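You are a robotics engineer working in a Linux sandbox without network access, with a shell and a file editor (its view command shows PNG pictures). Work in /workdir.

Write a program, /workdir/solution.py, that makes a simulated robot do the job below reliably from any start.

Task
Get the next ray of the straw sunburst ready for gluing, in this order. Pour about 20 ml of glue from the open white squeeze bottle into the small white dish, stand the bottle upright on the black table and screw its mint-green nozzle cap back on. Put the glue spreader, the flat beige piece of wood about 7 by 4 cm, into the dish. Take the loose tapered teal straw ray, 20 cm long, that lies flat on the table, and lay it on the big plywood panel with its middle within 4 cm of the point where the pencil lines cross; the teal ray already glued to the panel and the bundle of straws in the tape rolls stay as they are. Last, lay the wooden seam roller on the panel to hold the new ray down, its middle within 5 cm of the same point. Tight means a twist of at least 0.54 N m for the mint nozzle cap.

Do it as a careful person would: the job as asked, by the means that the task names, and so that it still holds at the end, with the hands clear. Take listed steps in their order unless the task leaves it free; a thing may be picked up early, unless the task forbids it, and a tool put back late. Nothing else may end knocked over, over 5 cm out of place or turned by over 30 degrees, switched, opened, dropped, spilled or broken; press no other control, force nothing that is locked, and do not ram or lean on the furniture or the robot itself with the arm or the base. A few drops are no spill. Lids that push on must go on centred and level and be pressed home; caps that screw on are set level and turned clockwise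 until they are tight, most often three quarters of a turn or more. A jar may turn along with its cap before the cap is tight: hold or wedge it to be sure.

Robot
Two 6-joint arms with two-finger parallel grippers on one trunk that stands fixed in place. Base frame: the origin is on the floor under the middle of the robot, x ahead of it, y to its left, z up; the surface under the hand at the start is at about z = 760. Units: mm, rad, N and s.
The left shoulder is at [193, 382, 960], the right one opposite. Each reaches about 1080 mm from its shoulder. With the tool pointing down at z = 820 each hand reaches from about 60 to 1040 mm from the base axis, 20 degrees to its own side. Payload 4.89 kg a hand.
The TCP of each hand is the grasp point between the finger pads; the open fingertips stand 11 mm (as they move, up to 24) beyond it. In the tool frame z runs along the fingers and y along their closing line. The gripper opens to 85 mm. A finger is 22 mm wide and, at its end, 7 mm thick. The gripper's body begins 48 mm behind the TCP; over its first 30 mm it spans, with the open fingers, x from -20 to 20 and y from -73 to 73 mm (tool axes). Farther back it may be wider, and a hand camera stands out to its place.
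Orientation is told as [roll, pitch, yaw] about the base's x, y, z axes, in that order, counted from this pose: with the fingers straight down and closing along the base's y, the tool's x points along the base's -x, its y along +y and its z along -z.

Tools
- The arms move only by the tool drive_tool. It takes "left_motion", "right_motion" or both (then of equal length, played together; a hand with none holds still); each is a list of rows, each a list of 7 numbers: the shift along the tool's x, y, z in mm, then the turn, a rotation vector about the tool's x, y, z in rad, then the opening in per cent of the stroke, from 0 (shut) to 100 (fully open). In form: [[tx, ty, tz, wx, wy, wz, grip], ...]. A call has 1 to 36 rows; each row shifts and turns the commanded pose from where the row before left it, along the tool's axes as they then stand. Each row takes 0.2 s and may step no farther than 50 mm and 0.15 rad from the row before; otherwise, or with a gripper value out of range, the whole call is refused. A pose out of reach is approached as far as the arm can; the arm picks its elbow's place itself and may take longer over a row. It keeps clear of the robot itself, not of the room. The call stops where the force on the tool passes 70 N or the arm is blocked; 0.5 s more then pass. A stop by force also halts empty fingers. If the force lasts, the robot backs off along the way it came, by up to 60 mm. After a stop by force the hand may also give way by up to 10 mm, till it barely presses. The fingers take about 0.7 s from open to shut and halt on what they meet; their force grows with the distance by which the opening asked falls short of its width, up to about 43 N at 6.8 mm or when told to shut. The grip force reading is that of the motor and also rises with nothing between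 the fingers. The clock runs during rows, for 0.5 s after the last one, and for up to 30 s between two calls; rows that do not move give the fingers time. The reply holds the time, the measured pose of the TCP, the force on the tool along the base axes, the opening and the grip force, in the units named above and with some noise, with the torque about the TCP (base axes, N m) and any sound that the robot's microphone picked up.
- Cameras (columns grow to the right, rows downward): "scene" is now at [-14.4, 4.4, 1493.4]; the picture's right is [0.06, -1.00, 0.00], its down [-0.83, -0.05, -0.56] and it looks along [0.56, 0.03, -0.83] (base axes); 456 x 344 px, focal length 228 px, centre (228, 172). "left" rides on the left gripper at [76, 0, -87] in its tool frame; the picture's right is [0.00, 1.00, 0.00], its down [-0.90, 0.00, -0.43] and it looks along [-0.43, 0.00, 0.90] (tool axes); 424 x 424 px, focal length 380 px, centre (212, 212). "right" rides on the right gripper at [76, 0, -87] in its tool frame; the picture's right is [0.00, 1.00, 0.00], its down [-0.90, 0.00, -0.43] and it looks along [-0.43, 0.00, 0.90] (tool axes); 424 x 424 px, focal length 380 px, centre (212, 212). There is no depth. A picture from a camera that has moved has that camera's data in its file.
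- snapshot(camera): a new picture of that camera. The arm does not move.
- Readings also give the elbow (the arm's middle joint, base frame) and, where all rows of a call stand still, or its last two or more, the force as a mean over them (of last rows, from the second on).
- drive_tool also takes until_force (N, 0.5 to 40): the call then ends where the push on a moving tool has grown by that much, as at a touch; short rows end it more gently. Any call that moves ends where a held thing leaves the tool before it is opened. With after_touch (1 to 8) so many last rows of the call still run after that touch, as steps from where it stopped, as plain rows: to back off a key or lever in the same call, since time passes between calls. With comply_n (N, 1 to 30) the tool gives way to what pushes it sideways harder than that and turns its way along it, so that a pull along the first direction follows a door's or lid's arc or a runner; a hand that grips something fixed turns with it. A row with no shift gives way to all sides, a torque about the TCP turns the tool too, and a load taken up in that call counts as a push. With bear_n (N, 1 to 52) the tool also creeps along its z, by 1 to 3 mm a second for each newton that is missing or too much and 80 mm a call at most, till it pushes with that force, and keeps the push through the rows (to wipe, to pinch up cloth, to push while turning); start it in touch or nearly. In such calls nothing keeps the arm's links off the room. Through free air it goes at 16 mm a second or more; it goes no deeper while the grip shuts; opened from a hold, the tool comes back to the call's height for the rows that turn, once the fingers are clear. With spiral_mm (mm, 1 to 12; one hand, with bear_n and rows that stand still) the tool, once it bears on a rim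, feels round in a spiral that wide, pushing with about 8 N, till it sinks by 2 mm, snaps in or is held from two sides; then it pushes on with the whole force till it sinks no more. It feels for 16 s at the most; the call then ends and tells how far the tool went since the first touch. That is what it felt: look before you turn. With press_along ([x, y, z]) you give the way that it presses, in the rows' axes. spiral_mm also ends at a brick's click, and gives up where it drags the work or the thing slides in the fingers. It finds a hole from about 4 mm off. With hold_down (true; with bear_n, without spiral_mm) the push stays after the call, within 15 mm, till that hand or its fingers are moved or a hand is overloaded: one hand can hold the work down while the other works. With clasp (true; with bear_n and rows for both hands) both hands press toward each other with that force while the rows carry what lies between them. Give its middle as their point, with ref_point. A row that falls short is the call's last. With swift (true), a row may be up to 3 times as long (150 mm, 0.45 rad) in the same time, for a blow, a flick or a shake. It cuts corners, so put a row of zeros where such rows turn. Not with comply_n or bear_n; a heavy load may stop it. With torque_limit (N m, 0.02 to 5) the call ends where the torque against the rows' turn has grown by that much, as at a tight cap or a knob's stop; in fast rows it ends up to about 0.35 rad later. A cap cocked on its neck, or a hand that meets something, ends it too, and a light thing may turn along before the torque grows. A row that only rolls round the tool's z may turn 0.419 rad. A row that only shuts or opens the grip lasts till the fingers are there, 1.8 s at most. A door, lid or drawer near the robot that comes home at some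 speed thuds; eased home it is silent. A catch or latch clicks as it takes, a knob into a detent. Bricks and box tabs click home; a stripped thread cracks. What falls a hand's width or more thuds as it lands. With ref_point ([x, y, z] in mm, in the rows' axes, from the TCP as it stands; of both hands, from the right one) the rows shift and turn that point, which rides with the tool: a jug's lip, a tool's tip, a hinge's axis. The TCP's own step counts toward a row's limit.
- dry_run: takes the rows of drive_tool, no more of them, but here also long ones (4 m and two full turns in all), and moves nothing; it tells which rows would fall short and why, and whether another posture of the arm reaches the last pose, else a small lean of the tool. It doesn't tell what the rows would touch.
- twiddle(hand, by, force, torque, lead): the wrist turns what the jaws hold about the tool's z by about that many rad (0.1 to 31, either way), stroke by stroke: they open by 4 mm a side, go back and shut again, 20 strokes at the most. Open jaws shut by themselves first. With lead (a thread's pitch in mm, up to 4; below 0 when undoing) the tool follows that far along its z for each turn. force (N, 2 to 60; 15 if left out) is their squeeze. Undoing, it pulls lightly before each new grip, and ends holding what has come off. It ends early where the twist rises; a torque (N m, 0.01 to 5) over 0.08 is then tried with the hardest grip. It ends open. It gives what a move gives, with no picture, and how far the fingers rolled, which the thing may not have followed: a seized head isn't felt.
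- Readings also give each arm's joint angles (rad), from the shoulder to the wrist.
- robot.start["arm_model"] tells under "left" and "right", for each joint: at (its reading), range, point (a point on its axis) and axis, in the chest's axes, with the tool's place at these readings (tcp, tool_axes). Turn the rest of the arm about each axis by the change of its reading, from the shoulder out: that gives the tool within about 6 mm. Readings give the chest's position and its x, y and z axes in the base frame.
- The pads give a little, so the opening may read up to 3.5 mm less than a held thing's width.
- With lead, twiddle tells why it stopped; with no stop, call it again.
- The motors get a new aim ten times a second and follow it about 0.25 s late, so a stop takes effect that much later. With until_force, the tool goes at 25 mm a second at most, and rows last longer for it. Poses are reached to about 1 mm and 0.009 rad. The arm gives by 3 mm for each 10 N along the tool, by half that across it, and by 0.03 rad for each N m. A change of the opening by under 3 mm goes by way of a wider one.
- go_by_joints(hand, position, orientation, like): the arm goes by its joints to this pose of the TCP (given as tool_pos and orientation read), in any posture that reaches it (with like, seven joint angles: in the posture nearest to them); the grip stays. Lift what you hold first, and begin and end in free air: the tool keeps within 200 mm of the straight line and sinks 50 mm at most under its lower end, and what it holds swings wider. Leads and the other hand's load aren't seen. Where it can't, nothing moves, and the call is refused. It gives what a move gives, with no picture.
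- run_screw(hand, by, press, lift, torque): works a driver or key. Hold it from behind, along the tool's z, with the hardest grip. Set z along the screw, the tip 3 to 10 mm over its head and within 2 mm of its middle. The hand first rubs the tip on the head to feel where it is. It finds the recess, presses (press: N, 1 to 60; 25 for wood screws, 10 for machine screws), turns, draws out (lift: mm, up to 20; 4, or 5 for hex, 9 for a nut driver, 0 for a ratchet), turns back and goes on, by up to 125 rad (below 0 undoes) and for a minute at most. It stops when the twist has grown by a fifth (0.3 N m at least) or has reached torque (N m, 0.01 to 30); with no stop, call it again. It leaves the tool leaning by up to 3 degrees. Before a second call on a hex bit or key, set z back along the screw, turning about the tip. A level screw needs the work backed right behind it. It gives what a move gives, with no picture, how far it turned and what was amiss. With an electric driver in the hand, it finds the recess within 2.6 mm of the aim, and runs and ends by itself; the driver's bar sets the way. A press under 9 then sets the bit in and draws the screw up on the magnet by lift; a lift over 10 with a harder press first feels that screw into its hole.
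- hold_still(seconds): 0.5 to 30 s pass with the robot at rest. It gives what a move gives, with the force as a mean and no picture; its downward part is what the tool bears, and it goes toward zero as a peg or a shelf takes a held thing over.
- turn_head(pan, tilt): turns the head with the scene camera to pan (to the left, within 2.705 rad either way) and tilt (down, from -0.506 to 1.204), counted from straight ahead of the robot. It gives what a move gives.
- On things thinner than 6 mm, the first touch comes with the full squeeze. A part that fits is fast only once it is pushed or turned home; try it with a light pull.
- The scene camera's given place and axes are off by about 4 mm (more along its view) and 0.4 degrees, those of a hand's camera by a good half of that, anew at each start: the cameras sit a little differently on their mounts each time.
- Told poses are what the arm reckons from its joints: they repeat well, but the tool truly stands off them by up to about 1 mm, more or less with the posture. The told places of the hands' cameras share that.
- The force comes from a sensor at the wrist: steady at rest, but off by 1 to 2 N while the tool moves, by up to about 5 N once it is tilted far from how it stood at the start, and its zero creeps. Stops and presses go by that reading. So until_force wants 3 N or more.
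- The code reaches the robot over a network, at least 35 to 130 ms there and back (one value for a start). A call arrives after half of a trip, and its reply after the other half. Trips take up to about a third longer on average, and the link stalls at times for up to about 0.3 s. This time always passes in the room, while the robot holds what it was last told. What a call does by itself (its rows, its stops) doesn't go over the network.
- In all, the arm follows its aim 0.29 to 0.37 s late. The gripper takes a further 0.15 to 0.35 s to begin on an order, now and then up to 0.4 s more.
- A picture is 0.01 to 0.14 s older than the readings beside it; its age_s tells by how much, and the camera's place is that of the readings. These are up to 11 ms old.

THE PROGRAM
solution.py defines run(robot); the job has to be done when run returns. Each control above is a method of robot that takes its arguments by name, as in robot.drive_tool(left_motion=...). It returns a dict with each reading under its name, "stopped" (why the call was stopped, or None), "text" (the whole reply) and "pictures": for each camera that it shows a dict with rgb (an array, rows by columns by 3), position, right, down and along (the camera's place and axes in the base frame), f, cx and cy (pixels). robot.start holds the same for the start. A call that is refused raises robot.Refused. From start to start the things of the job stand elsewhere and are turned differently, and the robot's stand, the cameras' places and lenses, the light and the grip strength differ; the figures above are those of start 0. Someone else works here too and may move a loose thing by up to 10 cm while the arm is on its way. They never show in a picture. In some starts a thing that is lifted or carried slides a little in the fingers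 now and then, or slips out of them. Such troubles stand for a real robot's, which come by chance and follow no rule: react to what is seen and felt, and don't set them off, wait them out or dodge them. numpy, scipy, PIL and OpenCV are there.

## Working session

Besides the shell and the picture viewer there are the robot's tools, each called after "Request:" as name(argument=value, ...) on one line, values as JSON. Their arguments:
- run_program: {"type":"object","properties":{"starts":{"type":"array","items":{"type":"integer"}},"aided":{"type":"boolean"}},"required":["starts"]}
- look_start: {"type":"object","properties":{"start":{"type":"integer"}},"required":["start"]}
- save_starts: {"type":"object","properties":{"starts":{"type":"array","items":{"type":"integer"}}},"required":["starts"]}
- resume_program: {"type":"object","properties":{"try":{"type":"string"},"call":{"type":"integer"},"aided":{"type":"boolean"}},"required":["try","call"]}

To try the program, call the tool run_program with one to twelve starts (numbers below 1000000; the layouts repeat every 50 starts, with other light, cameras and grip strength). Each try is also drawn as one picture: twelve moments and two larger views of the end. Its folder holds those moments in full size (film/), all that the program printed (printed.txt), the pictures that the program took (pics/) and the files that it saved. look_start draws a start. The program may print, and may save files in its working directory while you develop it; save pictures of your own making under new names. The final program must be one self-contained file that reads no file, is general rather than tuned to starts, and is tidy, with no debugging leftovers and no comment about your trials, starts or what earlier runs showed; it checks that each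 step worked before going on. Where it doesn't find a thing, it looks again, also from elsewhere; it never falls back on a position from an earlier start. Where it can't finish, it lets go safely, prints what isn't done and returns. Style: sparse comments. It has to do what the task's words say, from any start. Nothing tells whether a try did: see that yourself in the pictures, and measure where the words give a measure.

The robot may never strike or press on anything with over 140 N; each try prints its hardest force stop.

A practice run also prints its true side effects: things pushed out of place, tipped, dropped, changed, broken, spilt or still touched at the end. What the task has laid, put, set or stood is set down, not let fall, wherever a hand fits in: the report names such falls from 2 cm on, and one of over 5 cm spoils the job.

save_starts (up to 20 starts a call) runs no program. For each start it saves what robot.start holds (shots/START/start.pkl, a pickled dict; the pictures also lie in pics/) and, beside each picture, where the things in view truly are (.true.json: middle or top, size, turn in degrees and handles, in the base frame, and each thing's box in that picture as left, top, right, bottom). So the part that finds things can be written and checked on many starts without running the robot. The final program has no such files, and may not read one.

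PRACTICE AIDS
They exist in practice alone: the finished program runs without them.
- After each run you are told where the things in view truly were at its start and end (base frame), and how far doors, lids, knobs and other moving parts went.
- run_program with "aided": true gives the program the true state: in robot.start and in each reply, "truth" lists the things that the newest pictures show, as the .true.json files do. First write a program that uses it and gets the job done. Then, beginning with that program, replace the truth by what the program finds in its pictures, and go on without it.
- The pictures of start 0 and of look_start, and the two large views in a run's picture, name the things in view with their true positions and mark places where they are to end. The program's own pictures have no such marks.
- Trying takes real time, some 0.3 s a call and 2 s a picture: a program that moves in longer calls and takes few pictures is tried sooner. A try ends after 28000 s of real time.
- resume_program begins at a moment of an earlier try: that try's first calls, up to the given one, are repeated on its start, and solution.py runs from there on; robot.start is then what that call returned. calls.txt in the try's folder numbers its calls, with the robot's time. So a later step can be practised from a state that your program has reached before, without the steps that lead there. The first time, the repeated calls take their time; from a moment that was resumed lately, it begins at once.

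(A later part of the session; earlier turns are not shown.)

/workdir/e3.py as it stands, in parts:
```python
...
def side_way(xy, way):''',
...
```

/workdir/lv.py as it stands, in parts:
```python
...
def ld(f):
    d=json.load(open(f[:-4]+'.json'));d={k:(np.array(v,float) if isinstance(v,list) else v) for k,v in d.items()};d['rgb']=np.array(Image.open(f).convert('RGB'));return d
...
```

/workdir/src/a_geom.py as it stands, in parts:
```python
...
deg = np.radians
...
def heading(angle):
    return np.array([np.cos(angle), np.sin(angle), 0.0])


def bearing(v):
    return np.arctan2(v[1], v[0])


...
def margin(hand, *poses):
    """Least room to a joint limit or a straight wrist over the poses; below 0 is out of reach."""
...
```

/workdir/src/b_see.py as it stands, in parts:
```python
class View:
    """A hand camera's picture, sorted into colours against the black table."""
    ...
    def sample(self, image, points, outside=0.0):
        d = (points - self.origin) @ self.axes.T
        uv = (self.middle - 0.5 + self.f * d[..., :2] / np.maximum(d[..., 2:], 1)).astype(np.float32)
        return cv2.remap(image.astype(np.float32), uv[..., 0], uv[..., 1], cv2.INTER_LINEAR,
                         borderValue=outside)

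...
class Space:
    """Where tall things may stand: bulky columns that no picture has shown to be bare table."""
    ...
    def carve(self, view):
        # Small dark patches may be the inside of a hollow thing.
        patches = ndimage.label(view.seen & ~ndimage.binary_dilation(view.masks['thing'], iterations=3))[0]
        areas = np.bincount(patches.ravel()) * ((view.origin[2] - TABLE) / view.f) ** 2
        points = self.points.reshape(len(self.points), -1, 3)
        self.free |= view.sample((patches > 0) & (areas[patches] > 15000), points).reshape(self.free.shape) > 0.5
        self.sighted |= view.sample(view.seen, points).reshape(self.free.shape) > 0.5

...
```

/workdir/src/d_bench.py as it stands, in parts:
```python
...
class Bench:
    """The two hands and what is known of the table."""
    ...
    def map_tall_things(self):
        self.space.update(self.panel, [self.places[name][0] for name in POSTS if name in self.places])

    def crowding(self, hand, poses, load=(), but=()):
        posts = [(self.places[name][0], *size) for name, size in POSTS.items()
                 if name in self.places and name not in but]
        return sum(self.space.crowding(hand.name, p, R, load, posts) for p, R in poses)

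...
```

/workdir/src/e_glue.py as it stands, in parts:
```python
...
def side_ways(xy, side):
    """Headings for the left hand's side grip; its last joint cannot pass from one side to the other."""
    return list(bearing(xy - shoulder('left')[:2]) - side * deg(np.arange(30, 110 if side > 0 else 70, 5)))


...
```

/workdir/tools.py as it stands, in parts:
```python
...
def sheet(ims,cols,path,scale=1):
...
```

```bash
cd /workdir; cut -c1-260 runs/029_start212/log.txt | sed -n 23,50p; python3 - <<'EOF'
from lv import *
import glob
f='runs/029_start96/pics/219_left.png';d=ld(f);v=View(d,32)
tint=np.log((v.rgb[...,0]+12)/(v.rgb[...,2]+12))
sheet([d['rgb'],np.dstack([np.clip((tint+.1)*400,0,255).astype(np.uint8)]*3)],2,'tmp.png')
EOF
```

```text
   [51] SHORT  arm can: row 35 (row 35: the arm would meet the other arm; short by 22.0 mm and 0.017 rad) right joints allow a turn about the tool's z of: [0.0, -2.269] chest position: [-0.0, -0.2, 959.8] chest axes: [[1.0, 0.0001, -0
   [52] SHORT he arm can: row 1 (row 1: the arm would meet the other arm; short by 28.0 mm and 0.017 rad) right joints allow a turn about the tool's z of: [0.0, -2.269] chest position: [-0.0, -0.2, 959.8] chest axes: [[1.0, 0.0, 0.0],
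Trouble: the right hand did not get through: out of reach.
   plan carry it (0.000237 180 70) cost 400
   [53] SHORT he arm can: row 1 (row 1: the arm would meet the other arm; short by 18.0 mm and 0.0 rad) right_tool_pos: [509.7, 374.7, 1096.8] right_orientation: [-0.007, -0.332, 1.082] right_wrist_force: [-0.1, -0.3, -0.7] right_torq
   [54] SHORT he arm can: row 1 (row 1: the arm would meet the other arm; short by 4.0 mm and 0.0 rad) right_tool_pos: [509.7, 374.7, 1096.8] right_orientation: [-0.007, -0.332, 1.082] right_wrist_force: [0.1, -0.2, -1.1] right_torque
  [54 t146] left.feel [] -> False [568.5 800.6 832. ] 69.9
  [55 t148] left.grip [85.0] -> 85.3 [568.5 800.6 832. ] 85.3
   [56] SHORT he arm can: row 1 (row 1: the arm would meet the other arm; short by 11.0 mm and 0.0 rad) right_tool_pos: [509.6, 374.6, 1096.9] right_orientation: [-0.007, -0.332, 1.082] right_wrist_force: [-0.5, -0.4, -1.0] right_torq
  [59 t156] right.grip [85.0] -> 85.3 [ 509.6  374.7 1096.9] 85.3
   match dish 0.96 [660.66 632.43] 0
   match bottle 0.98 [568.66 804.26] 0
  [65 t168] left.reaches [] -> True [ 529.9  771.9 1090.1] 85.3
   plan reach the bottle 0.123 cost 60
Trouble: the left hand did not get through: out of reach.
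  [67 t176] left.grip [85.0] -> 85.6 [527.1 798.5 954.5] 85.6
  [71 t188] right.grip [85.0] -> 85.3 [ 346.5 -479.2 1139.6] 85.3
   match dish 0.96 [660.66 632.43] 0
   match bottle 0.98 [568.66 804.76] 0
  [76 t192] left.reaches [] -> True [ 529.3  774.8 1089.6] 85.3
   plan reach the bottle 0.124 cost 61
Trouble: the left hand did not get through: out of reach.
  [78 t200] left.grip [85.0] -> 85.6 [526.2 799.2 954.9] 85.6
  [82 t212] right.grip [85.0] -> 85.3 [ 346.5 -479.3 1139.6] 85.3
Not done: pour the glue and stand the bottle; screw the cap on; put the spreader in the dish; lay the ray; lay the roller on the ray.
```

View /workdir/tmp.png

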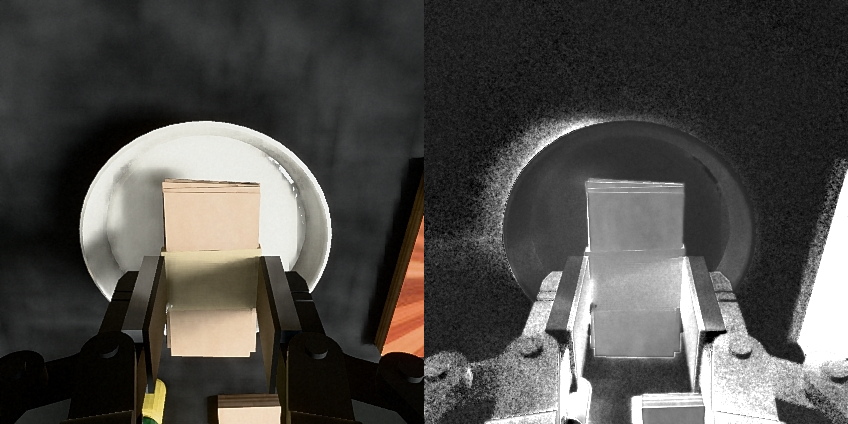

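```bash
cd /workdir; grep -h "plan reach the bottle" runs/02[379]_*/log.txt | awk '{print $5":"$7}' | tr '\n' ' '; echo; grep -h "plan see\|plan pour\|plan hold\|plan reach the cap" runs/029_*/log.txt | awk '{printf "%s:%s ", $2,$NF}'; echo; cat > pl2.py <<'EOF'
from lv import *
import glob,types
v=View(ld('runs/029_start96/pics/219_left.png'),32);d=ld('runs/029_start96/pics/219_left.png')
tint=np.log((v.rgb[...,0]+12)/(v.rgb[...,2]+12));angle=bearing(d['along']*(1,1,0));top=np.array([804.78,615.46,805.2])
along,aside,spread=heading(angle),heading(angle+np.pi/2),np.linspace(-6,6,13)[:,None]
for line,direction,half in((top+spread*aside,along,34),(top+(spread-24)*along,aside,16)):
    out=half+np.arange(-9,9,.1)
    print([out[ndimage.gaussian_filter1d(v.sample(tint,line[:,None]+out[:,None]*w).mean(0),5,order=1).argmin()] for w in(direction,-direction)])
for run,last in(('runs/023_start112',33),('runs/027_start162',33),('runs/029_start212',33),('runs/029_start212',80)):
    sp=Space()
    for f in sorted(glob.glob(run+'/pics/*.png')):
        if 'scene' in f or not 0<int(f.split('/')[-1][:3])<last: continue
        d=ld(f)
        if d['position'][2]>1000: sp.carve(View(d,85))
    b=Bench.__new__(Bench);b.space=sp;b.panel=(np.array([649,249.]),deg(45));xy=np.array([567,805.])
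    b.places={'bottle':(xy,0),'dish':(np.array([659,629.]),0),'cap':(np.array([460,470.]),0)};b.map_tall_things()
    H=types.SimpleNamespace(name='left')
    print(run,last,' '.join('%.2f:%.2f/%.0f'%(w,margin('left',*side_way(xy,w)),b.crowding(H,side_way(xy,w),but=['bottle'])) for w in side_ways(xy,1)[:4]+side_ways(xy,-1)[:6]))
EOF
python3 pl2.py
```

```text
1.52:59 -0.84:0 -0.722:0 -0.2:0 -0.724:0 1.43:79 1.43:81 1.43:78 1.42:77 -0.769:0 -0.864:0 1.44:75 1.44:72 0.123:60 0.124:61 -0.179:0 -0.705:0 -0.897:0 -0.772:0 -0.603:0 -0.616:0 -0.724:0 
see:56 plan:0 hold:2 reach:0 see:56 plan:0 hold:4 reach:0 see:56 plan:25 hold:1 reach:0 see:48 plan:0 hold:2 reach:0 see:56 plan:0 hold:3 reach:0 see:64 plan:1 hold:4 reach:0 see:56 plan:2 hold:3 reach:0 
[np.float64(39.199999999999946), np.float64(34.39999999999996)]
[np.float64(15.29999999999997), np.float64(15.49999999999997)]
runs/023_start112 33 0.13:0.54/287 0.04:0.48/320 -0.05:0.43/351 -0.14:0.40/405 1.17:0.14/36 1.26:0.22/37 1.35:0.29/36 1.43:0.28/29 1.52:0.19/22 1.61:0.12/36
runs/027_start162 33 0.13:0.54/297 0.04:0.48/336 -0.05:0.43/373 -0.14:0.40/436 1.17:0.14/36 1.26:0.22/37 1.35:0.29/36 1.43:0.28/29 1.52:0.19/22 1.61:0.12/32
runs/029_start212 33 0.13:0.54/111 0.04:0.48/144 -0.05:0.43/183 -0.14:0.40/240 1.17:0.14/14 1.26:0.22/23 1.35:0.29/26 1.43:0.28/24 1.52:0.19/16 1.61:0.12/39
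runs/029_start212 80 0.13:0.54/6 0.04:0.48/27 -0.05:0.43/47 -0.14:0.40/74 1.17:0.14/3 1.26:0.22/11 1.35:0.29/15 1.43:0.28/12 1.52:0.19/5 1.61:0.12/28
```

```bash
cd /workdir; ls; wc -l src/*.py solution.py; cat mk.sh; cat src/d_bench.py
```

```text
__pycache__
base.py
cs.py
dev.py
e1.py
e2.py
e3.py
e4.py
e5.py
e6.py
ed.py
fm.py
g.py
g2.py
g3.py
g4.py
gp.py
gq.py
gv.py
kin.py
level_proto.py
lv.py
lvall.py
mk.sh
mp.py
mp2.py
mp3.py
pics
pl.py
pl2.py
pour0.py
q1.py
q2.py
q3.py
rl.py
rl.txt
rl2.py
runs
rv.py
rv2.py
rv3.py
shots
solution.py
sp.py
src
start0
t.py
t1.py
t2.py
t3.py
t4.py
t5.py
t6.py
t7.py
tmp
tmp.png
tmp2.png
tools.py
vt.py
vt2.py
w.py
w2.py
which.py
   124 src/a_geom.py
   291 src/b_see.py
   128 src/c_hand.py
   176 src/d_bench.py
   307 src/e_glue.py
   225 src/f_flat.py
    29 src/g_run.py
  1280 solution.py
  2560 total
#!/bin/bash
cd /workdir; cat src/*.py "$@" > solution.py; python -m py_compile solution.py


CRUISE = TABLE + 330
REST = {'left': np.array([380.0, 600.0, TABLE + 380]), 'right': np.array([350.0, -480.0, TABLE + 380])}
SURVEY = {'right': [(480, 30), (480, -260)], 'left': [(480, 230), (480, 900), (480, 620)]}
LOW_VIEW = np.array([420.0, 440.0, TABLE + 230]), tool(0, deg(25))
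SEARCH = [np.array([x, y], float) for x in (560, 880) for y in (-300, -50, 200, 450, 700, 900)]
POSTS = {'bottle': (35, 185), 'dish': (47, 27), 'cap': (21, 52)}


def cheapest(options, cost, what, fits=lambda option: True):
    costs = [cost(option) for option in options]
    for index in np.argsort(costs, kind='stable')[:40]:
        if np.isfinite(costs[index]) and fits(options[index]):
            return options[index]
    raise Trouble(f'there is no way to {what}')


class Bench:
    """The two hands and what is known of the table."""

    def __init__(self, robot):
        self.link = Link(robot)
        self.hands = {name: Hand(self.link, name) for name in ('left', 'right')}
        self.left, self.right = self.hands.values()
        self.space = Space()
        self.places = {}
        self.panel = self.edge = None

    def rest(self, hand):
        if norm(hand.pose()[0] - REST[hand.name]) > 20:
            hand.rise(CRUISE)
            hand.travel((REST[hand.name], tool(0)))

    def take_turn(self, name):
        """The named hand, with the other one out of its way."""
        self.rest(self.right if name == 'left' else self.left)
        return self.hands[name]

    def nearer_hand(self, xy):
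        return self.take_turn('left' if xy[1] > 50 else 'right')

    def approach(self, hand, p, R):
        """Comes down from above to a pose in free air."""
        here, facing = hand.pose()
        if norm(here - p) > 160 or np.trace(facing.T @ R) < 2.9:
            hand.rise(CRUISE - 50)
            inward = heading(bearing(shoulder(hand.name) - p))
            ups = [at(p, max(p[2], CRUISE - 50)) + d * inward for d in range(0, 300, 15)]
            hand.travel((next((up for up in ups if margin(hand.name, (up, R)) > 0.08), p), R), (p, R))
        else:
            hand.go((p, R))

    def look_at(self, hand, xy, height=CRUISE - TABLE, swing=0.0):
        """A view from above, leaning outward where the place is far."""
        out = bearing(xy - shoulder(hand.name)[:2])
        for lean in deg([0, 10, 20, 30, 40, 50]):
            R = tool(out, lean) @ turn('z', swing)
            p = at(xy, TABLE) - height / np.cos(lean) * R[:, 2] + 0.15 * height * R[:, 0]
            if margin(hand.name, (p, R)) > 0.2:
                break
        if not hand.holds():
            hand.asked = STROKE
        self.approach(hand, p, R)
        view = hand.look()
        self.space.carve(view)
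        return view

    def spot(self, name, view, near, within):
        score, xy, angle = SHAPES[name].match(view, near, within)
        if score >= SHAPES[name].enough:
            self.places[name] = xy, angle
        return score >= SHAPES[name].enough

    def survey(self):
        views = []
        for name, stops in SURVEY.items():
            for xy in stops:
                self.hands[name].travel((at(xy, TABLE + 410), tool(0)))
                views.append(self.hands[name].look())
                self.space.carve(views[-1])
        self.left.travel(LOW_VIEW)
        self.space.carve(self.left.look())
        for name, shape in SHAPES.items():
            score, xy, angle = max((shape.match(view) for view in views), key=lambda found: found[0])
            if score >= shape.enough:
                self.places[name] = xy, angle
        for xy in [None] + SEARCH:
            if xy is not None:
                views.append(self.look_at(self.nearer_hand(xy), xy, 380))
            score, middle, angle = PANEL.match(Mosaic(views), (750, 250), 400)
            if score >= PANEL.enough:
                self.panel = middle, angle
                return
        raise Trouble('the panel was not found')

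    def find(self, name, hand=None):
        """Looks for a thing where it was last seen, then round that place, then all over the table."""
        last = self.places[name][0] if name in self.places else self.panel[0] + (400, 0)
        spots = [(last, swing) for swing in (0.0, 1.2, -1.2) if name in self.places]
        spots += [(xy, 0.0) for xy in sorted(SEARCH, key=lambda xy: norm(xy - last))]
        for xy, swing in spots:
            if self.spot(name, self.look_at(hand or self.nearer_hand(xy), xy, swing=swing), xy, 220):
                return self.places[name]
        raise Trouble(f'the {name} was not found')

    def feel_edge(self):
        """Touches the table's front edge with the shut fingers."""
        hand, (middle, angle) = self.take_turn('right'), self.panel
        front = middle[0] - 201 * abs(np.cos(angle)) - 125 * abs(np.sin(angle))
        hand.asked = 0
        for x in front - np.arange(45, 250, 60):
            self.approach(hand, np.array([x, middle[1] - 270, TABLE + 60]), tool(0))
            if not hand.feel(-48 * UP) and hand.feel(np.array([100.0, 0, 0])):
                self.edge = hand.pose()[0][0] + 11
                hand.shift(np.array([-20.0, 0, 0]))
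                return hand.shift(80 * UP)
            hand.shift(60 * UP)
        raise Trouble("the table's edge was not found")

    def bare_room(self, views, grid):
        """For each point of a grid on the table, how far the nearest thing or the front edge is."""
        taken = ndimage.binary_opening(Mosaic(views).maybe('thing', grid) > 0.5, np.ones((2, 2)))
        taken |= grid[..., 0] < self.edge
        return ndimage.distance_transform_edt(np.pad(~taken, 1))[1:-1, 1:-1] * norm(grid[1, 0] - grid[0, 0])

    def map_tall_things(self):
        self.space.update(self.panel, [self.places[name][0] for name in POSTS if name in self.places])

    def crowding(self, hand, poses, load=(), but=()):
        posts = [(self.places[name][0], *size) for name, size in POSTS.items()
                 if name in self.places and name not in but]
        return sum(self.space.crowding(hand.name, p, R, load, posts) for p, R in poses)

    def strain(self, hand, poses, load=(), but=()):
        """The cost of poses: nearness to the arm's limits and to things."""
        room = margin(hand.name, *poses)
        return np.inf if room < 0.1 else 100 * max(0.4 - room, 0) + self.crowding(hand, poses, load, but)

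    def carry(self, hand, p1, R1, load, but=()):
        """Takes the held thing to a pose, low and level, by the way with most room."""
        p0, R0 = hand.pose()
        swing = bearing((R1 @ R0.T)[:, 0])
        across = heading(bearing(p1 - p0) + np.pi / 2)

        def way(spin, aside, lift):
            return [(p0 + t * (p1 - p0) + aside * np.sin(np.pi * t) * across + lift * min(1, 6 * t, 6 - 6 * t) * UP,
                     turn('z', (t - 1) * spin) @ R1) for t in np.linspace(0, 1, 13)[1:]]

        def cost(option):
            poses = way(*option)
            if margin(hand.name, *poses) < 0.05:
                return np.inf
            if np.abs(np.diff([posture(hand.name, *pose)[0] for pose in [(p0, R0)] + poses], axis=0)).max() > 2:
                return np.inf
            return 0.2 * abs(option[1]) + 0.6 * option[2] + self.crowding(hand, poses, load, but)

        options = list(itertools.product((swing, swing - np.copysign(2 * np.pi, swing)),
                                         (0, 60, -60, 120, -120, 180, -180), (0, 35, 70, 150, 260)))
        hand.go(*way(*cheapest(options, cost, 'carry it')), step=28, angle=0.13)

    def let_go(self):
        """Sets held things back down where they were taken, opens the hands and draws them clear."""
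        for hand in self.hands.values():
            with contextlib.suppress(Trouble):
                if hand.holds() and norm(hand.pose()[0] - hand.taken_at[0]) > 5:
                    p, R = hand.taken_at
                    with contextlib.suppress(Trouble):
                        self.carry(hand, p + 40 * UP, R, [((0, 0, 20), 35)])
                    hand.feel(min(p[2] - hand.pose()[0][2] - 5, -5) * UP)
                hand.release(min(hand.opening() + 16, STROKE))
                p, R = hand.pose()
                if p[2] < TABLE + 220:
                    hand.shift(-50 * R[:, 2], step=15)
            with contextlib.suppress(Trouble):
                self.rest(hand)
```

```bash
cd /workdir; cat src/e_glue.py
```

```text
WANTED_ML = 20.0
GAUGE_BIAS_ML = 1.5  # the wall's shadow hides the edge of a low pool
TIGHT, TIGHT_ENOUGH = 0.78, 0.6
BELLY = 42.0
BOTTLE_GRIP = tool(0, deg(62)) @ turn('z', np.pi)
BOTTLE_LOAD = [(BOTTLE_GRIP.T @ (2, 0, z - BELLY), r) for z, r in ((20, 30), (70, 30), (130, 18))]
STEADYING_WAYS = deg(np.arange(-60, 120, 5))
CAP_GRIP = 26.0
CAP_SEATED, CAP_HOME = 138.0, 131.5  # its lower rim over the table: on the thread's start, and screwed down


def bottle_pose(foot, axes):
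    """The left hand's pose for a bottle with that foot and those axes."""
    return foot + axes @ (-2, 0, BELLY), axes @ BOTTLE_GRIP


def side_ways(xy, side):
    """Headings for the left hand's side grip; its last joint cannot pass from one side to the other."""
    return list(bearing(xy - shoulder('left')[:2]) - side * deg(np.arange(30, 110 if side > 0 else 70, 5)))


def side_way(xy, way):
    """The left hand's poses from above the bottle's mouth down to its belly."""
    p, R = bottle_pose(at(xy, TABLE), turn('z', way))
    back = p - 40 * heading(way)
    return [(back + 135 * UP, R), (back + 22 * UP, R), (p, R)]


def pour_pose(dish, way, tilt):
    """The bottle tilted toward the heading way, with its lip over the dish."""
    axes = turn('z', way) @ turn('y', tilt)
    height, radius = BOTTLE.T
    sag = np.max((BOTTLE_HEIGHT - height) * np.cos(tilt) + (radius - NECK_RADIUS) * np.sin(tilt))
    lip = at(dish, TABLE + DISH_HEIGHT + 15 + sag) - 8 * heading(way)
    return bottle_pose(lip - axes @ (NECK_RADIUS, 0, BOTTLE_HEIGHT), axes)


def watch_pose(xy, way, distance, roll):
    """A hand's pose whose camera looks at the far wall of a dish."""
    R = tool(way, deg(25))
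    along = R @ (-0.43, 0, 0.903)
    R = Rotation.from_rotvec(roll * along).as_matrix() @ R
    return at(xy, TABLE + 30) - distance * along - R @ CAMERA_AT, R


def steadying_way(xy, way):
    """The right hand's poses from above and behind the bottle to its belly."""
    R = tool(way, deg(55))
    p = at(xy, TABLE + 40) - 6 * R[:, 2]
    return [(p - 110 * heading(way) + 120 * UP, R), (p - 70 * heading(way) + 15 * UP, R), (p, R)]


class Glue:
    """Pouring from the bottle, standing it and capping it."""

    def __init__(self, bench):
        self.bench, self.link, self.left, self.right = bench, bench.link, bench.left, bench.right
        self.ml_goal = None

    def side_cost(self, xy, way):
        return self.bench.strain(self.left, side_way(xy, way), but=['bottle'])

    def take_bottle(self):
        """Takes it in the pouring grip; where there is no room for that, moves it to a free place first."""
        bench, hand = self.bench, self.left
        for _ in range(6):
            xy = bench.find('bottle')[0]
            bench.take_turn('left')
            bench.map_tall_things()
            pouring = side_ways(xy, 1)
            way = cheapest(pouring + side_ways(xy, -1), lambda way: 40 * (way not in pouring) + self.side_cost(xy, way),
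                           'reach the bottle', lambda way: hand.reaches(side_way(xy, way)))
            bench.approach(hand, *side_way(xy, way)[0])
            if bench.spot('bottle', hand.look(), xy, 40) and norm(bench.places['bottle'][0] - xy) < 14:
                poses = side_way((bench.places['bottle'][0] + xy) / 2, way)
                hand.go(*poses, step=18)
                if not hand.take(64, 75):
                    hand.release(STROKE)
                    hand.go(*poses[::-1], step=18)
                    continue
                hand.shift(30 * UP, step=10)
                if way in pouring:
                    return
                self.shift_bottle(xy)
        raise Trouble('the bottle could not be gripped')

    def watch(self):
        """Sets the right camera on the dish; returns the dish's middle and content."""
        bench = self.bench
        options = list(itertools.product(deg([75, 60, 90]), (320, 370, 430, 500), deg(np.arange(-180, 180, 30))))
        for _ in range(5):
            xy = bench.places['dish'][0]
            option = cheapest(options, lambda option: 0.15 * option[1] + 30 * abs(option[0] - deg(75))
                              + bench.strain(self.right, [watch_pose(xy, *option)]), 'see the dish')
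            self.right.asked = STROKE
            bench.approach(self.right, *watch_pose(xy, *option))
            view = self.right.look()
            middle, ml = glue_in_dish(view, xy)
            if ml is not None:
                bench.places['dish'] = middle, 0.0
                return middle, ml
            if not bench.spot('dish', view, xy, 150) or norm(bench.places['dish'][0] - xy) < 10:
                options = [other for other in options if other[0] != option[0]] or options
        raise Trouble('the level in the dish could not be seen')

    def pour(self):
        bench, hand = self.bench, self.left
        if self.ml_goal is None:
            bench.find('dish')
        self.take_bottle()
        for _ in range(6):
            dish, ml = self.watch()
            self.ml_goal = self.ml_goal or ml + WANTED_ML + GAUGE_BIAS_ML
            if ml > self.ml_goal - 2:
                return self.stand_bottle()
            way = cheapest(deg(np.arange(-70, 30, 5)), lambda way: 20 * abs(way + deg(25)) + bench.strain(
                hand, [pour_pose(dish, way, tilt) for tilt in deg(np.arange(0, 101, 10))],
                BOTTLE_LOAD, ['bottle', 'dish']), 'pour')
            bench.carry(hand, *pour_pose(dish, way, 0), BOTTLE_LOAD, ['bottle', 'dish'])
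            tilting = [pour_pose(dish, way, tilt) for tilt in deg(np.arange(0, 71, 10))]
            hand.go(*tilting, step=25, angle=0.09)
            try:
                enough = self.dose(dish, way)
            finally:
                hand.go(*tilting[::-1], step=25, angle=0.09)
            if enough:
                return self.stand_bottle()
        raise Trouble('the dish did not stay in its place')

    def dose(self, dish, way):
        """Tilts on in small steps till enough has run out; False if the dish is gone from its place."""
        hand, tilt = self.left, deg(80)

        def missing():
            for _ in range(2):
                middle, ml = glue_in_dish(self.right.look(), dish)
                if ml is not None and norm(middle - dish) < 6:
                    return self.ml_goal - ml
            return None

        for _ in range(6):
            lack = [missing()]
            if lack[0] is None or lack[0] < 2:
                return lack[0] is not None
            while lack[-1] is not None and lack[-1] > 1 and tilt < deg(120):
                if len(lack) < 4 or lack[-4] - lack[-1] < (2.5 if lack[-1] > 7 else 1.2):
                    tilt += deg(0.4)
                hand.go(pour_pose(dish, way, tilt), step=15, angle=0.06)
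                lack.append(missing())
            hand.go(pour_pose(dish, way, tilt - deg(14)), step=25, angle=0.13)
            self.link.wait(7)
            tilt -= deg(0.8)
        raise Trouble('too little glue came out')

    def free_spots(self, middle, depth):
        """The roomiest places for the bottle in a strip along the table's edge."""
        grid = plane(middle, 200, 4.0)(TABLE)
        room = self.bench.bare_room([self.bench.look_at(self.right, middle)], grid)
        room *= (room > 40) & (abs(grid[..., 0] - middle[0]) < depth)
        return grid[(room > 0) & (room == ndimage.maximum_filter(room, 11))][:, :2]

    def shift_bottle(self, start):
        """Stands it where there is room for the pouring grip."""
        for y in start[1] - np.array([230, 430, 630]):
            for xy in self.free_spots(np.array([self.bench.edge + 130, y]), 35):
                if min(self.side_cost(xy, way) for way in side_ways(xy, 1)) < 25 and self.set_bottle(xy, -1):
                    return
        raise Trouble('there is no room to take the bottle anew')

    def stand_bottle(self):
        """Stands it near the front edge, where the other hand can hold it."""
        for y in self.bench.panel[0][1] - np.array([0, 200, 400]):
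            for xy in sorted(self.free_spots(np.array([self.bench.edge + 48, y]), 6), key=lambda xy: -xy[1]):
                if min(self.steadying_cost(xy, way) for way in STEADYING_WAYS) < 60 and self.set_bottle(xy, 1):
                    return
        raise Trouble('there is no room to stand the bottle')

    def set_bottle(self, xy, side):
        """Sets it down at xy; False if the hand has no room there."""
        hand = self.bench.take_turn('left')
        cost, way = min((self.side_cost(xy, way), way) for way in side_ways(xy, side))
        poses = side_way(xy, way)
        p, R = poses[-1]
        if cost > 60 or not hand.reaches([(p + 35 * UP, R), (p - 8 * UP, R), *poses[-2::-1]]):
            return False
        self.bench.carry(hand, p + 35 * UP, R, BOTTLE_LOAD, ['bottle'])
        if not hand.feel(-50 * UP, step=3) or hand.pose()[0][2] > p[2] + 6.5:
            raise Trouble('the bottle did not come down on the bare table')
        self.bench.places['bottle'] = xy, 0.0
        hand.release(STROKE)
        hand.go(*poses[-2::-1], step=18)
        return True

    def steadying_cost(self, xy, way):
        poses = steadying_way(xy, way)
        camera = poses[-1][0] + poses[-1][1] @ CAMERA_AT
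        return self.bench.strain(self.right, poses, but=['bottle']) + max(camera[0] + 25 - self.bench.edge, 0) \
            + 20 * abs(way - bearing(xy - shoulder('right')[:2]))

    def cap_yaw(self, xy, roll):
        """The yaw at which the left hand, pointing down over xy, has its last joint at roll."""
        return roll - posture('left', at(xy, TABLE + 160), tool(0))[0][5]

    def see_neck(self, xy):
        return self.bench.places['bottle'][0] if self.bench.spot('bottle', self.left.look(), xy, 40) else None

    def steady_bottle(self):
        """The right hand holds the standing bottle; returns its way there."""
        bench = self.bench
        for attempt in range(5):
            xy = (bench.find('bottle') if attempt else bench.places['bottle'])[0]
            bench.map_tall_things()
            way = cheapest(STEADYING_WAYS, lambda way: self.steadying_cost(xy, way), 'hold the bottle')
            poses = steadying_way(xy, way)
            bench.take_turn('right').asked = STROKE
            bench.approach(self.right, *poses[0])
            self.right.go(poses[1], step=25)
            bench.approach(self.left, at(xy, TABLE + BOTTLE_HEIGHT + 45), tool(self.cap_yaw(xy, np.pi / 2)))
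            now = self.see_neck(xy)
            if now is not None and norm(now - xy) < 12:
                self.right.go(*steadying_way(now, way)[1:], step=15)
                if self.right.take(64, 75):
                    # Views from opposite sides cancel the camera's own error.
                    first = self.see_neck(now)
                    self.left.twist(np.pi, 0.3)
                    second = self.see_neck(now)
                    if first is not None and second is not None:
                        bench.places['bottle'] = (first + second) / 2, 0.0
                        return poses
                self.right.release(STROKE)
            self.right.go(*poses[1::-1], step=25)
        raise Trouble('the bottle could not be held')

    def take_cap(self):
        bench, hand = self.bench, self.left
        for attempt in range(5):
            xy = (bench.find('cap', hand) if attempt or 'cap' not in bench.places else bench.places['cap'])[0]
            yaw = cheapest(self.cap_yaw(xy, deg(np.arange(150, -60, -15))), lambda yaw: bench.strain(
                hand, [(at(xy, TABLE + CAP_GRIP), tool(yaw - back)) for back in (0, np.pi / 4, np.pi / 2)],
                but=['cap']), 'reach the cap')
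            R = tool(yaw - np.pi / 2)
            bench.approach(hand, at(xy, TABLE + 95), R)
            if bench.spot('cap', hand.look(), xy, 40) and norm(bench.places['cap'][0] - xy) < 12:
                p = at((bench.places['cap'][0] + xy) / 2, TABLE + CAP_GRIP)
                hand.asked = 66
                hand.go((p + 20 * UP, R))
                if not hand.feel(-20 * UP):
                    # A first pinch at right angles centres the cap both ways.
                    hand.grip(39)
                    hand.grip(62)
                    hand.go((p, tool(yaw)))
                    if hand.take(38, 46):
                        return
                hand.release(66)
                hand.shift(70 * UP)
        raise Trouble('the cap could not be gripped')

    def screw_on(self):
        bench, hand = self.bench, self.left
        neck, taken_at = bench.places['bottle'][0], hand.taken_at
        grip = taken_at[0][2] - TABLE
        above = TABLE + BOTTLE_HEIGHT + grip + 15
        hand.go((at(taken_at[0], above), taken_at[1]), step=25)
        bench.carry(hand, at(neck, above), tool(self.cap_yaw(neck, 2.7)), (), ['bottle', 'cap'])
        slack = self.link.wait(0.5)['left_torque'][2]

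        def rim():
            return hand.pose()[0][2] - grip - TABLE

        hand.feel(-40 * UP, step=2)
        if rim() > CAP_SEATED + 3:
            hand.drive(np.zeros((3, 6)), bear_n=6, spiral_mm=5)
        if not hand.holds() or rim() > CAP_SEATED + 3:
            hand.shift(25 * UP)
            raise Trouble('the cap did not go over the neck')
        hand.taken_at = None
        for _ in range(5):
            if hand.twist(hand.read('joint angles')[6] + 2.7, 0.12, bear_n=5, torque_limit=0.3):
                break
            hand.grip(52)
            hand.twist(-5.4, 0.4)
            hand.grip(0)
        if rim() > CAP_HOME + 2:
            self.link.call('twiddle', hand='left', by=-4 * np.pi, force=40, lead=-3)
            if hand.take(38, 46) and not hand.feel(30 * UP, force=12):
                hand.taken_at = taken_at
            raise Trouble('the cap did not go down its thread')
        torques = []
        while len(torques) < 15:
            torques.append(self.link.wait(0.5)['left_torque'][2] - slack)
            if torques[-1] >= TIGHT:
                break
            hand.twist(0.04, 0.02)
        if max(torques) < TIGHT_ENOUGH:
            raise Trouble('the cap did not get tight')

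    def cap_bottle(self):
        poses = self.steady_bottle()
        self.take_cap()
        self.screw_on()
        self.left.release(60)
        self.left.shift(80 * UP)
        del self.bench.places['cap']
        self.right.release(STROKE)
        self.right.go(*poses[1::-1], step=20)
```

```bash
cd /workdir; cat src/f_flat.py src/g_run.py src/c_hand.py
```

```text
HOVER = 120.0
OVERHANG = 42.0
EDGE_REACH = (-170.0, -95.0)  # the stretch of the table's edge where the right hand can lie flat
RELEASE_HEIGHT = 23.0  # of the spreader's top; the fingertips stay just out of the glue


class Pinch:
    """How a flat thing is gripped from above."""

    def __init__(self, along, height, opening, widths, length, rolls):
        self.along, self.height, self.opening = along, height, opening
        self.widths, self.rolls = widths, deg(rolls)
        self.load = [((x, 0, 15), 15) for x in np.linspace(-length, length, 4)]

    def pose(self, xy, angle, flip, lean, roll):
        R = tool(angle + flip, lean, roll)
        point = at(xy, TABLE + self.height) + self.along * heading(angle)
        return point + R[:, 2] * (TABLE + tip_depth(R, self.opening) - point[2]) / R[2, 2], R


PINCHES = {'spreader': Pinch(0, 2, 48, (27, 36), 30, [0]),
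           'roller': Pinch(-8, 13, 42, (17, 29), 75, [0, 7, -7, 14, -14])}


def ray_pose(point, angle, roll):
    """The right hand with its pads on the ray's faces; at a right angle of roll the ray lies flat."""
    R = tool(angle, deg(20), -roll)
    return point - 17 * R[:, 2], R


class Layout:
    """The spreader, the ray and the roller."""

    def __init__(self, bench):
        self.bench = bench
        self.cross = self.laid = None

    def plan_pinch(self, name, goals):
        """The hand, its tilt and the goal that leave most room and tilt least."""
        bench, pinch = self.bench, PINCHES[name]

        @functools.cache
        def strain(hand, tilt, goal):
            p, R = pinch.pose(*(bench.places[name] if goal is None else goals[goal]), *tilt)
            return bench.strain(hand, [(p, R), (p + 45 * UP, R), (p - HOVER * R[:, 2], R)],
                                but=['dish'] if goal is not None else [])

        def cost(option):
            hand, tilt, goal = option
            start = strain(hand, tilt, None) + 60 * abs(tilt[1]) + 250 * abs(tilt[2]) + 15 * (hand is bench.right)
            return start + strain(hand, tilt, goal) + 0.1 * goal if np.isfinite(start) else start

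        tilts = itertools.product((0, np.pi), deg([0, 12, -12, 24, -24, 36, -36]), pinch.rolls)
        hand, tilt, goal = cheapest(list(itertools.product(bench.hands.values(), tilts, range(len(goals)))),
                                    cost, f'move the {name}')
        return hand, tilt, goals[goal]

    def pick_up(self, name, goals):
        """Pinches a flat thing from above; returns the hand, its tilt and the goal."""
        bench, pinch = self.bench, PINCHES[name]
        for _ in range(5):
            xy, angle = bench.find(name)
            bench.map_tall_things()
            hand, tilt, goal = self.plan_pinch(name, goals)
            p, R = pinch.pose(xy, angle, *tilt)
            bench.take_turn(hand.name).asked = STROKE
            bench.approach(hand, p - HOVER * R[:, 2], R)
            score, now, facing = SHAPES[name].match(hand.look(), xy, 30, angle)
            if score < 0.8 * SHAPES[name].enough or norm(now - xy) > 15 or abs(facing - angle) > deg(10):
                continue
            p, R = pinch.pose(now, facing, *tilt)
            hand.asked = pinch.opening
            hand.go((p + 35 * UP, R))
            hand.feel(-50 * UP)
            if abs(hand.pose()[0][2] - p[2]) < 3.5:
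                hand.shift((0.3 + max(tip_depth(R, pinch.widths[0]) - tip_depth(R, pinch.opening), 0)) * UP)
                if hand.take(*pinch.widths):
                    hand.shift(42 * UP, step=12)
                    return hand, tilt, goal
                hand.release(pinch.opening)
            hand.go((p + 45 * UP, R), (p - HOVER * R[:, 2], R))
        raise Trouble(f'the {name} could not be picked up')

    def bring(self, name, goals):
        """Picks a flat thing up and holds it over one of the goals; returns the hand and that goal."""
        hand, tilt, goal = self.pick_up(name, goals)
        p, R = PINCHES[name].pose(*goal, *tilt)
        self.bench.carry(hand, p + 45 * UP, R, PINCHES[name].load, ['dish'] if name == 'spreader' else [])
        return hand, goal

    def leave(self, hand, name, goal):
        if not hand.holds():
            raise Trouble(f'the {name} slipped out')
        self.bench.places[name] = goal
        hand.release(PINCHES[name].opening - 4)
        p, R = hand.pose()
        hand.go((p + 45 * UP, R), (p + 45 * UP - 70 * R[:, 2], R), step=20)

    def place_spreader(self):
        bench = self.bench
        dish = bench.find('dish')[0]
        hand, goal = self.bring('spreader', [(dish, angle) for angle in deg(np.arange(0, 360, 30))])
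        # Rim and spreader are measured in one picture, so the camera's own error drops out.
        view, (p, R) = hand.look(), hand.pose()
        angle, top = bearing(-R[:, 0]), at(dish, TABLE + 3.7 + p[2] - hand.taken_at[0][2])
        middle, share = fit_rim(view, dish, angle + np.pi, 3)
        if share < 0.55:
            raise Trouble('the dish is gone from its place')
        hand.shift(at(middle - held_spreader(view, top, angle), TABLE + RELEASE_HEIGHT - top[2]), step=8)
        self.leave(hand, 'spreader', goal)
        if bench.spot('spreader', bench.look_at(hand, dish, 220), dish, 120) \
                and norm(bench.places['spreader'][0] - dish) > 30:
            raise Trouble('the spreader lies beside the dish')

    def cross_lines(self):
        """Finds the pencil cross and the heading for the new ray, which keeps it off the glued one."""
        bench = self.bench
        for swing in (0, 1, -1):
            view = bench.look_at(bench.take_turn('right'), bench.panel[0], 200, swing)
            self.cross = pencil_cross(view, *bench.panel)
            if self.cross is not None:
                break
        else:
            self.cross = bench.panel[0]
        grid = plane(self.cross, 100, 2.0)(PANEL_TOP)
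        glued = (grid[view.surely('bluer', grid) > 0.5][:, :2] - self.cross).sum(0)
        angle = wrap(2 * bench.panel[1]) / 2
        aside = heading(angle + np.pi / 2)[:2]
        return self.cross - 14 * np.copysign(1, aside @ glued) * aside, angle

    def clear_ray(self):
        """Lays the roller aside if it lies on the ray or in its way to the table's edge."""
        bench = self.bench
        for _ in range(4):
            roller, ray = bench.find('roller'), bench.find('ray')
            tip = ray[0] + 100 * heading(ray[1])[:2]
            line = np.linspace(tip, (bench.edge, np.clip(ray[0][1], *EDGE_REACH)), 30)
            if min(distance_to(part, *roller, line).min() for part in ROLLER_OUTLINE) > 25:
                return
            views = [bench.look_at(bench.right, ray[0] + shift) for shift in ((60, -100), (150, 120))]
            grid = plane(ray[0] + (100, 0), 300, 4.0)(TABLE)
            room, spots = bench.bare_room(views, grid), []
            for xy, angle in itertools.product(grid[::4, ::4, :2].reshape(-1, 2), deg(np.arange(0, 180, 22.5))):
                body = xy + np.linspace(-72, 72, 7)[:, None] * heading(angle)[:2]
                free = room[tuple(np.clip(np.rint((body - grid[0, 0, :2]) / 4), 0, len(room) - 1).astype(int).T)].min()
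                if free > 28 and body[:, 0].min() > bench.edge + 110 and norm(body[:, None] - line, axis=2).min() > 70:
                    spots.append((0.1 * norm(xy - bench.panel[0]) - min(free, 45), xy, angle))
            spots.sort(key=lambda spot: spot[0])
            hand, goal = self.bring('roller', [(xy, a + flip) for _, xy, a in spots[:15] for flip in (0, np.pi)])
            hand.feel(-55 * UP, force=3.5)
            self.leave(hand, 'roller', goal)
        raise Trouble('the roller could not be moved off the ray')

    def slide_ray_out(self):
        """Slides the ray under the shut fingertips till its wide end juts over the edge; returns its place."""
        bench, hand = self.bench, self.bench.take_turn('right')
        xy, angle = bench.places['ray']
        for _ in range(6):
            angle = wrap(angle)
            hand.asked = STROKE
            bench.approach(hand, at(xy, TABLE + HOVER) - 25 * heading(angle), tool(np.clip(angle, -1, 2)))
            score, now, facing = SHAPES['ray'].match(hand.look(), xy, 30, angle)
            if score < 0.7 * SHAPES['ray'].enough or norm(now - xy) > 25:
                xy, angle = bench.find('ray', hand)
                continue
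            lane = np.clip(now[1], *EDGE_REACH)
            if abs(now[0] - 100 - bench.edge + OVERHANG) < 8 and abs(now[1] - lane) < 15 and abs(facing) < deg(5):
                return now, facing
            press, R = at(now, TABLE) - 25 * heading(facing), hand.pose()[1]
            hand.asked = 0
            hand.go((press + 45 * UP, R), step=15)
            hand.feel(-30 * UP)
            spin = np.clip(deg(1) - facing, -1, 1)
            angle = facing + spin
            goal = at((bench.edge - OVERHANG + 75, lane) if abs(angle) < 0.1 else press, hand.pose()[0][2])
            hand.drive(hand.steps([(goal, turn('z', spin) @ R)], 7, 0.05), bear_n=4)
            hand.shift(25 * UP, step=12)
            xy = goal[:2] + 25 * heading(angle)[:2]
            bench.places['ray'] = xy, angle
        raise Trouble("the ray could not be slid to the table's edge")

    def lay_ray(self):
        bench, hand = self.bench, self.bench.right
        if self.cross is None:
            self.laid = self.cross_lines()
        self.clear_ray()
        xy, angle = self.slide_ray_out()
        point = at(xy, TABLE) - 84 * heading(angle)
        p, R = ray_pose(point, angle, deg(90))
        hand.asked = 30
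        hand.travel((p - 42 * R[:, 2] + 130 * UP, R))
        hand.go((p - 42 * R[:, 2], R), step=25)
        hand.go((p, R), step=14)
        if not hand.take(0.3, 3):
            raise Trouble('the ray was not gripped')
        # On edge, the ray carries its own weight without bending.
        hand.go(*(ray_pose(point + 6 * UP, angle, roll) for roll in deg([80, 65, 50, 35, 20, 8])), angle=0.07)
        hand.shift(55 * UP, step=10)
        middle, angle = self.laid
        point = at(middle, PANEL_TOP) - 84 * heading(angle)
        p, R = ray_pose(point + 50 * UP, angle, deg(8))
        bench.map_tall_things()
        bench.carry(hand, p, R, [(R.T @ (point + 50 * UP + u * heading(angle) - p), 8) for u in (60, 120, 180)])
        hand.go(ray_pose(point + 22 * UP, angle, deg(25)), step=10, angle=0.07)
        hand.feel(-25 * UP, force=3.5, step=3)
        bench.places['ray'] = middle, angle
        hand.release(14)
        hand.shift(-50 * hand.pose()[1][:, 2], step=10)
        score, xy, angle = LAID_RAY.match(bench.look_at(hand, self.cross, 200), middle, 30, angle)
        if score < LAID_RAY.enough or norm(xy - self.cross) > 34:
            raise Trouble('the ray does not lie at the cross')
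        self.laid = xy, angle

    def lay_roller(self):
        xy, angle = self.laid
        along = heading(angle)[:2]
        middle = xy + ((self.cross - xy) @ along) * along
        hand, goal = self.bring('roller', [(middle, angle), (middle, angle + np.pi)])
        hand.feel(-55 * UP, force=3.5)
        self.leave(hand, 'roller', goal)
        score, xy, _ = LAID_ROLLER.match(self.bench.look_at(hand, self.cross, 200), middle, 45)
        if score < LAID_ROLLER.enough or norm(xy - self.cross) > 42:
            raise Trouble('the roller does not lie at the cross')


def attempt(bench, step, times=4):
    """Tries a step anew after trouble; tells whether it got done."""
    for _ in range(times):
        try:
            step()
            return True
        except Trouble as trouble:
            print(f'Trouble: {trouble}.')
            bench.let_go()
    return False


def run(robot):
    bench = Bench(robot)
    glue, layout = Glue(bench), Layout(bench)
    steps = [('look over the table', bench.survey),
             ("find the table's edge", bench.feel_edge),
             ('pour the glue and stand the bottle', glue.pour),
             ('screw the cap on', glue.cap_bottle),
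             ('put the spreader in the dish', layout.place_spreader),
             ('lay the ray', layout.lay_ray),
             ('lay the roller on the ray', layout.lay_roller)]
    for index, (_, step) in enumerate(steps):
        if not attempt(bench, step):
            print('Not done: ' + '; '.join(name for name, _ in steps[index:]) + '.')
            return
    print('All done.')


class Link:
    """The robot and its newest readings."""

    def __init__(self, robot):
        self.robot, self.readings = robot, robot.start

    def call(self, control, **arguments):
        try:
            reply = getattr(self.robot, control)(**arguments)
        except self.robot.Refused as refusal:
            raise Trouble(f'{control} was refused: {refusal}')
        if 'left_tool_pos' in reply:
            self.readings = reply
        return reply

    def wait(self, seconds):
        return self.call('hold_still', seconds=seconds)


class Hand:
    def __init__(self, link, name):
        self.link, self.name = link, name
        self.asked = STROKE
        self.taken_at = self.width = None

    def read(self, what):
        return np.array(self.link.readings[f'{self.name}_{what}'], float)

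    def pose(self):
        return self.read('tool_pos'), Rotation.from_euler('xyz', self.read('orientation')).as_matrix() @ FINGERS_DOWN

    def opening(self):
        return float(self.read('opening'))

    def motion(self, steps, opening):
        return {f'{self.name}_motion': [[*map(float, step), 100 * opening / STROKE] for step in steps]}

    def drive(self, steps, **options):
        """Plays rows of six numbers; returns why the call was stopped, or None."""
        for first in range(0, len(steps), 36):
            reply = self.link.call('drive_tool', **self.motion(steps[first:first + 36], self.asked), **options)
            if reply['stopped']:
                if 'left the tool' in reply['stopped']:
                    self.taken_at = None
                return reply['stopped']
        if self.holds() and abs(self.opening() - self.width) > 3.5:
            self.width = self.opening()
            return 'the held thing slid in the fingers'
        return None

    def steps(self, way, step, angle):
        p, R = self.pose()
        steps = []
        for goal, facing in way:
            spin = Rotation.from_matrix(R.T @ facing).as_rotvec()
            count = max(1, int(np.ceil(max(norm(goal - p) / step, norm(spin) / angle))))
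            for _ in range(count):
                steps.append([*R.T @ (goal - p) / count, *spin / count])
                R = R @ Rotation.from_rotvec(spin / count).as_matrix()
            p = goal
        return steps

    def go(self, *way, step=40.0, angle=0.12):
        """Straight moves through the poses."""
        stopped = self.drive(self.steps(way, step, angle))
        if stopped or norm(self.pose()[0] - way[-1][0]) > 12:
            raise Trouble(f'the {self.name} hand did not get through: {stopped or "out of reach"}')

    def shift(self, by, step=30.0):
        p, R = self.pose()
        self.go((p + by, R), step=step)

    def feel(self, by, force=4.0, step=4.0):
        """Moves on until a touch; tells whether there was one."""
        p, R = self.pose()
        return bool(self.drive(self.steps([(p + by, R)], step, 0.1), until_force=force))

    def by_joints(self, p, R, count=None):
        """Poses on the way to p, R with all joints turning evenly."""
        if posture(self.name, p, R) is None:
            raise Trouble(f'the {self.name} hand cannot reach {p.round()}')
        start, end = np.delete(self.read('joint angles'), 2), posture(self.name, p, R)[0]
        count = count or int(max(np.max(abs(end - start) * [18, 18, 14, 9, 9, 8]), 1))
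        return [pose_at(self.name, start + (end - start) * k / count) for k in range(1, count)]

    def travel(self, *way):
        """A move by the joints through free air, then straight on through further poses."""
        self.go(*self.by_joints(*way[0]), *way, step=48, angle=0.145)

    def reaches(self, way):
        """Whether the open hand could go through the poses without meeting the robot itself."""
        steps = self.steps(self.by_joints(*way[0], 14) + way, 1000, np.pi)
        return f'{self.name} hand would fall short' not in self.link.call('dry_run', **self.motion(steps, STROKE))

    def rise(self, z):
        """Goes up to the height z, drawing in toward the shoulder where the reach runs out."""
        p, R = self.pose()
        if p[2] < z - 5:
            inward = heading(bearing(shoulder(self.name) - p))
            self.go((next((goal for goal in (at(p, z) + d * inward for d in range(0, 300, 15))
                           if margin(self.name, (goal, R)) > 0.1), at(p, z)), R))

    def grip(self, width):
        self.asked = width
        self.drive([np.zeros(6)])
        return self.opening()

    def take(self, least, most):
        """Shuts the fingers; tells whether they hold a thing of such a width."""
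        self.width = self.grip(0)
        self.taken_at = self.pose() if least < self.width < most else None
        return self.holds()

    def holds(self):
        return self.taken_at is not None and self.opening() > 0.3

    def release(self, width):
        self.taken_at = None
        self.grip(width)

    def twist(self, by, step, **options):
        count = max(1, int(np.ceil(abs(by) / step)))
        return self.drive([(0, 0, 0, 0, 0, by / count)] * count, **options)

    def look(self):
        return View(self.link.call('snapshot', camera=self.name)['pictures'][self.name], self.opening())
```

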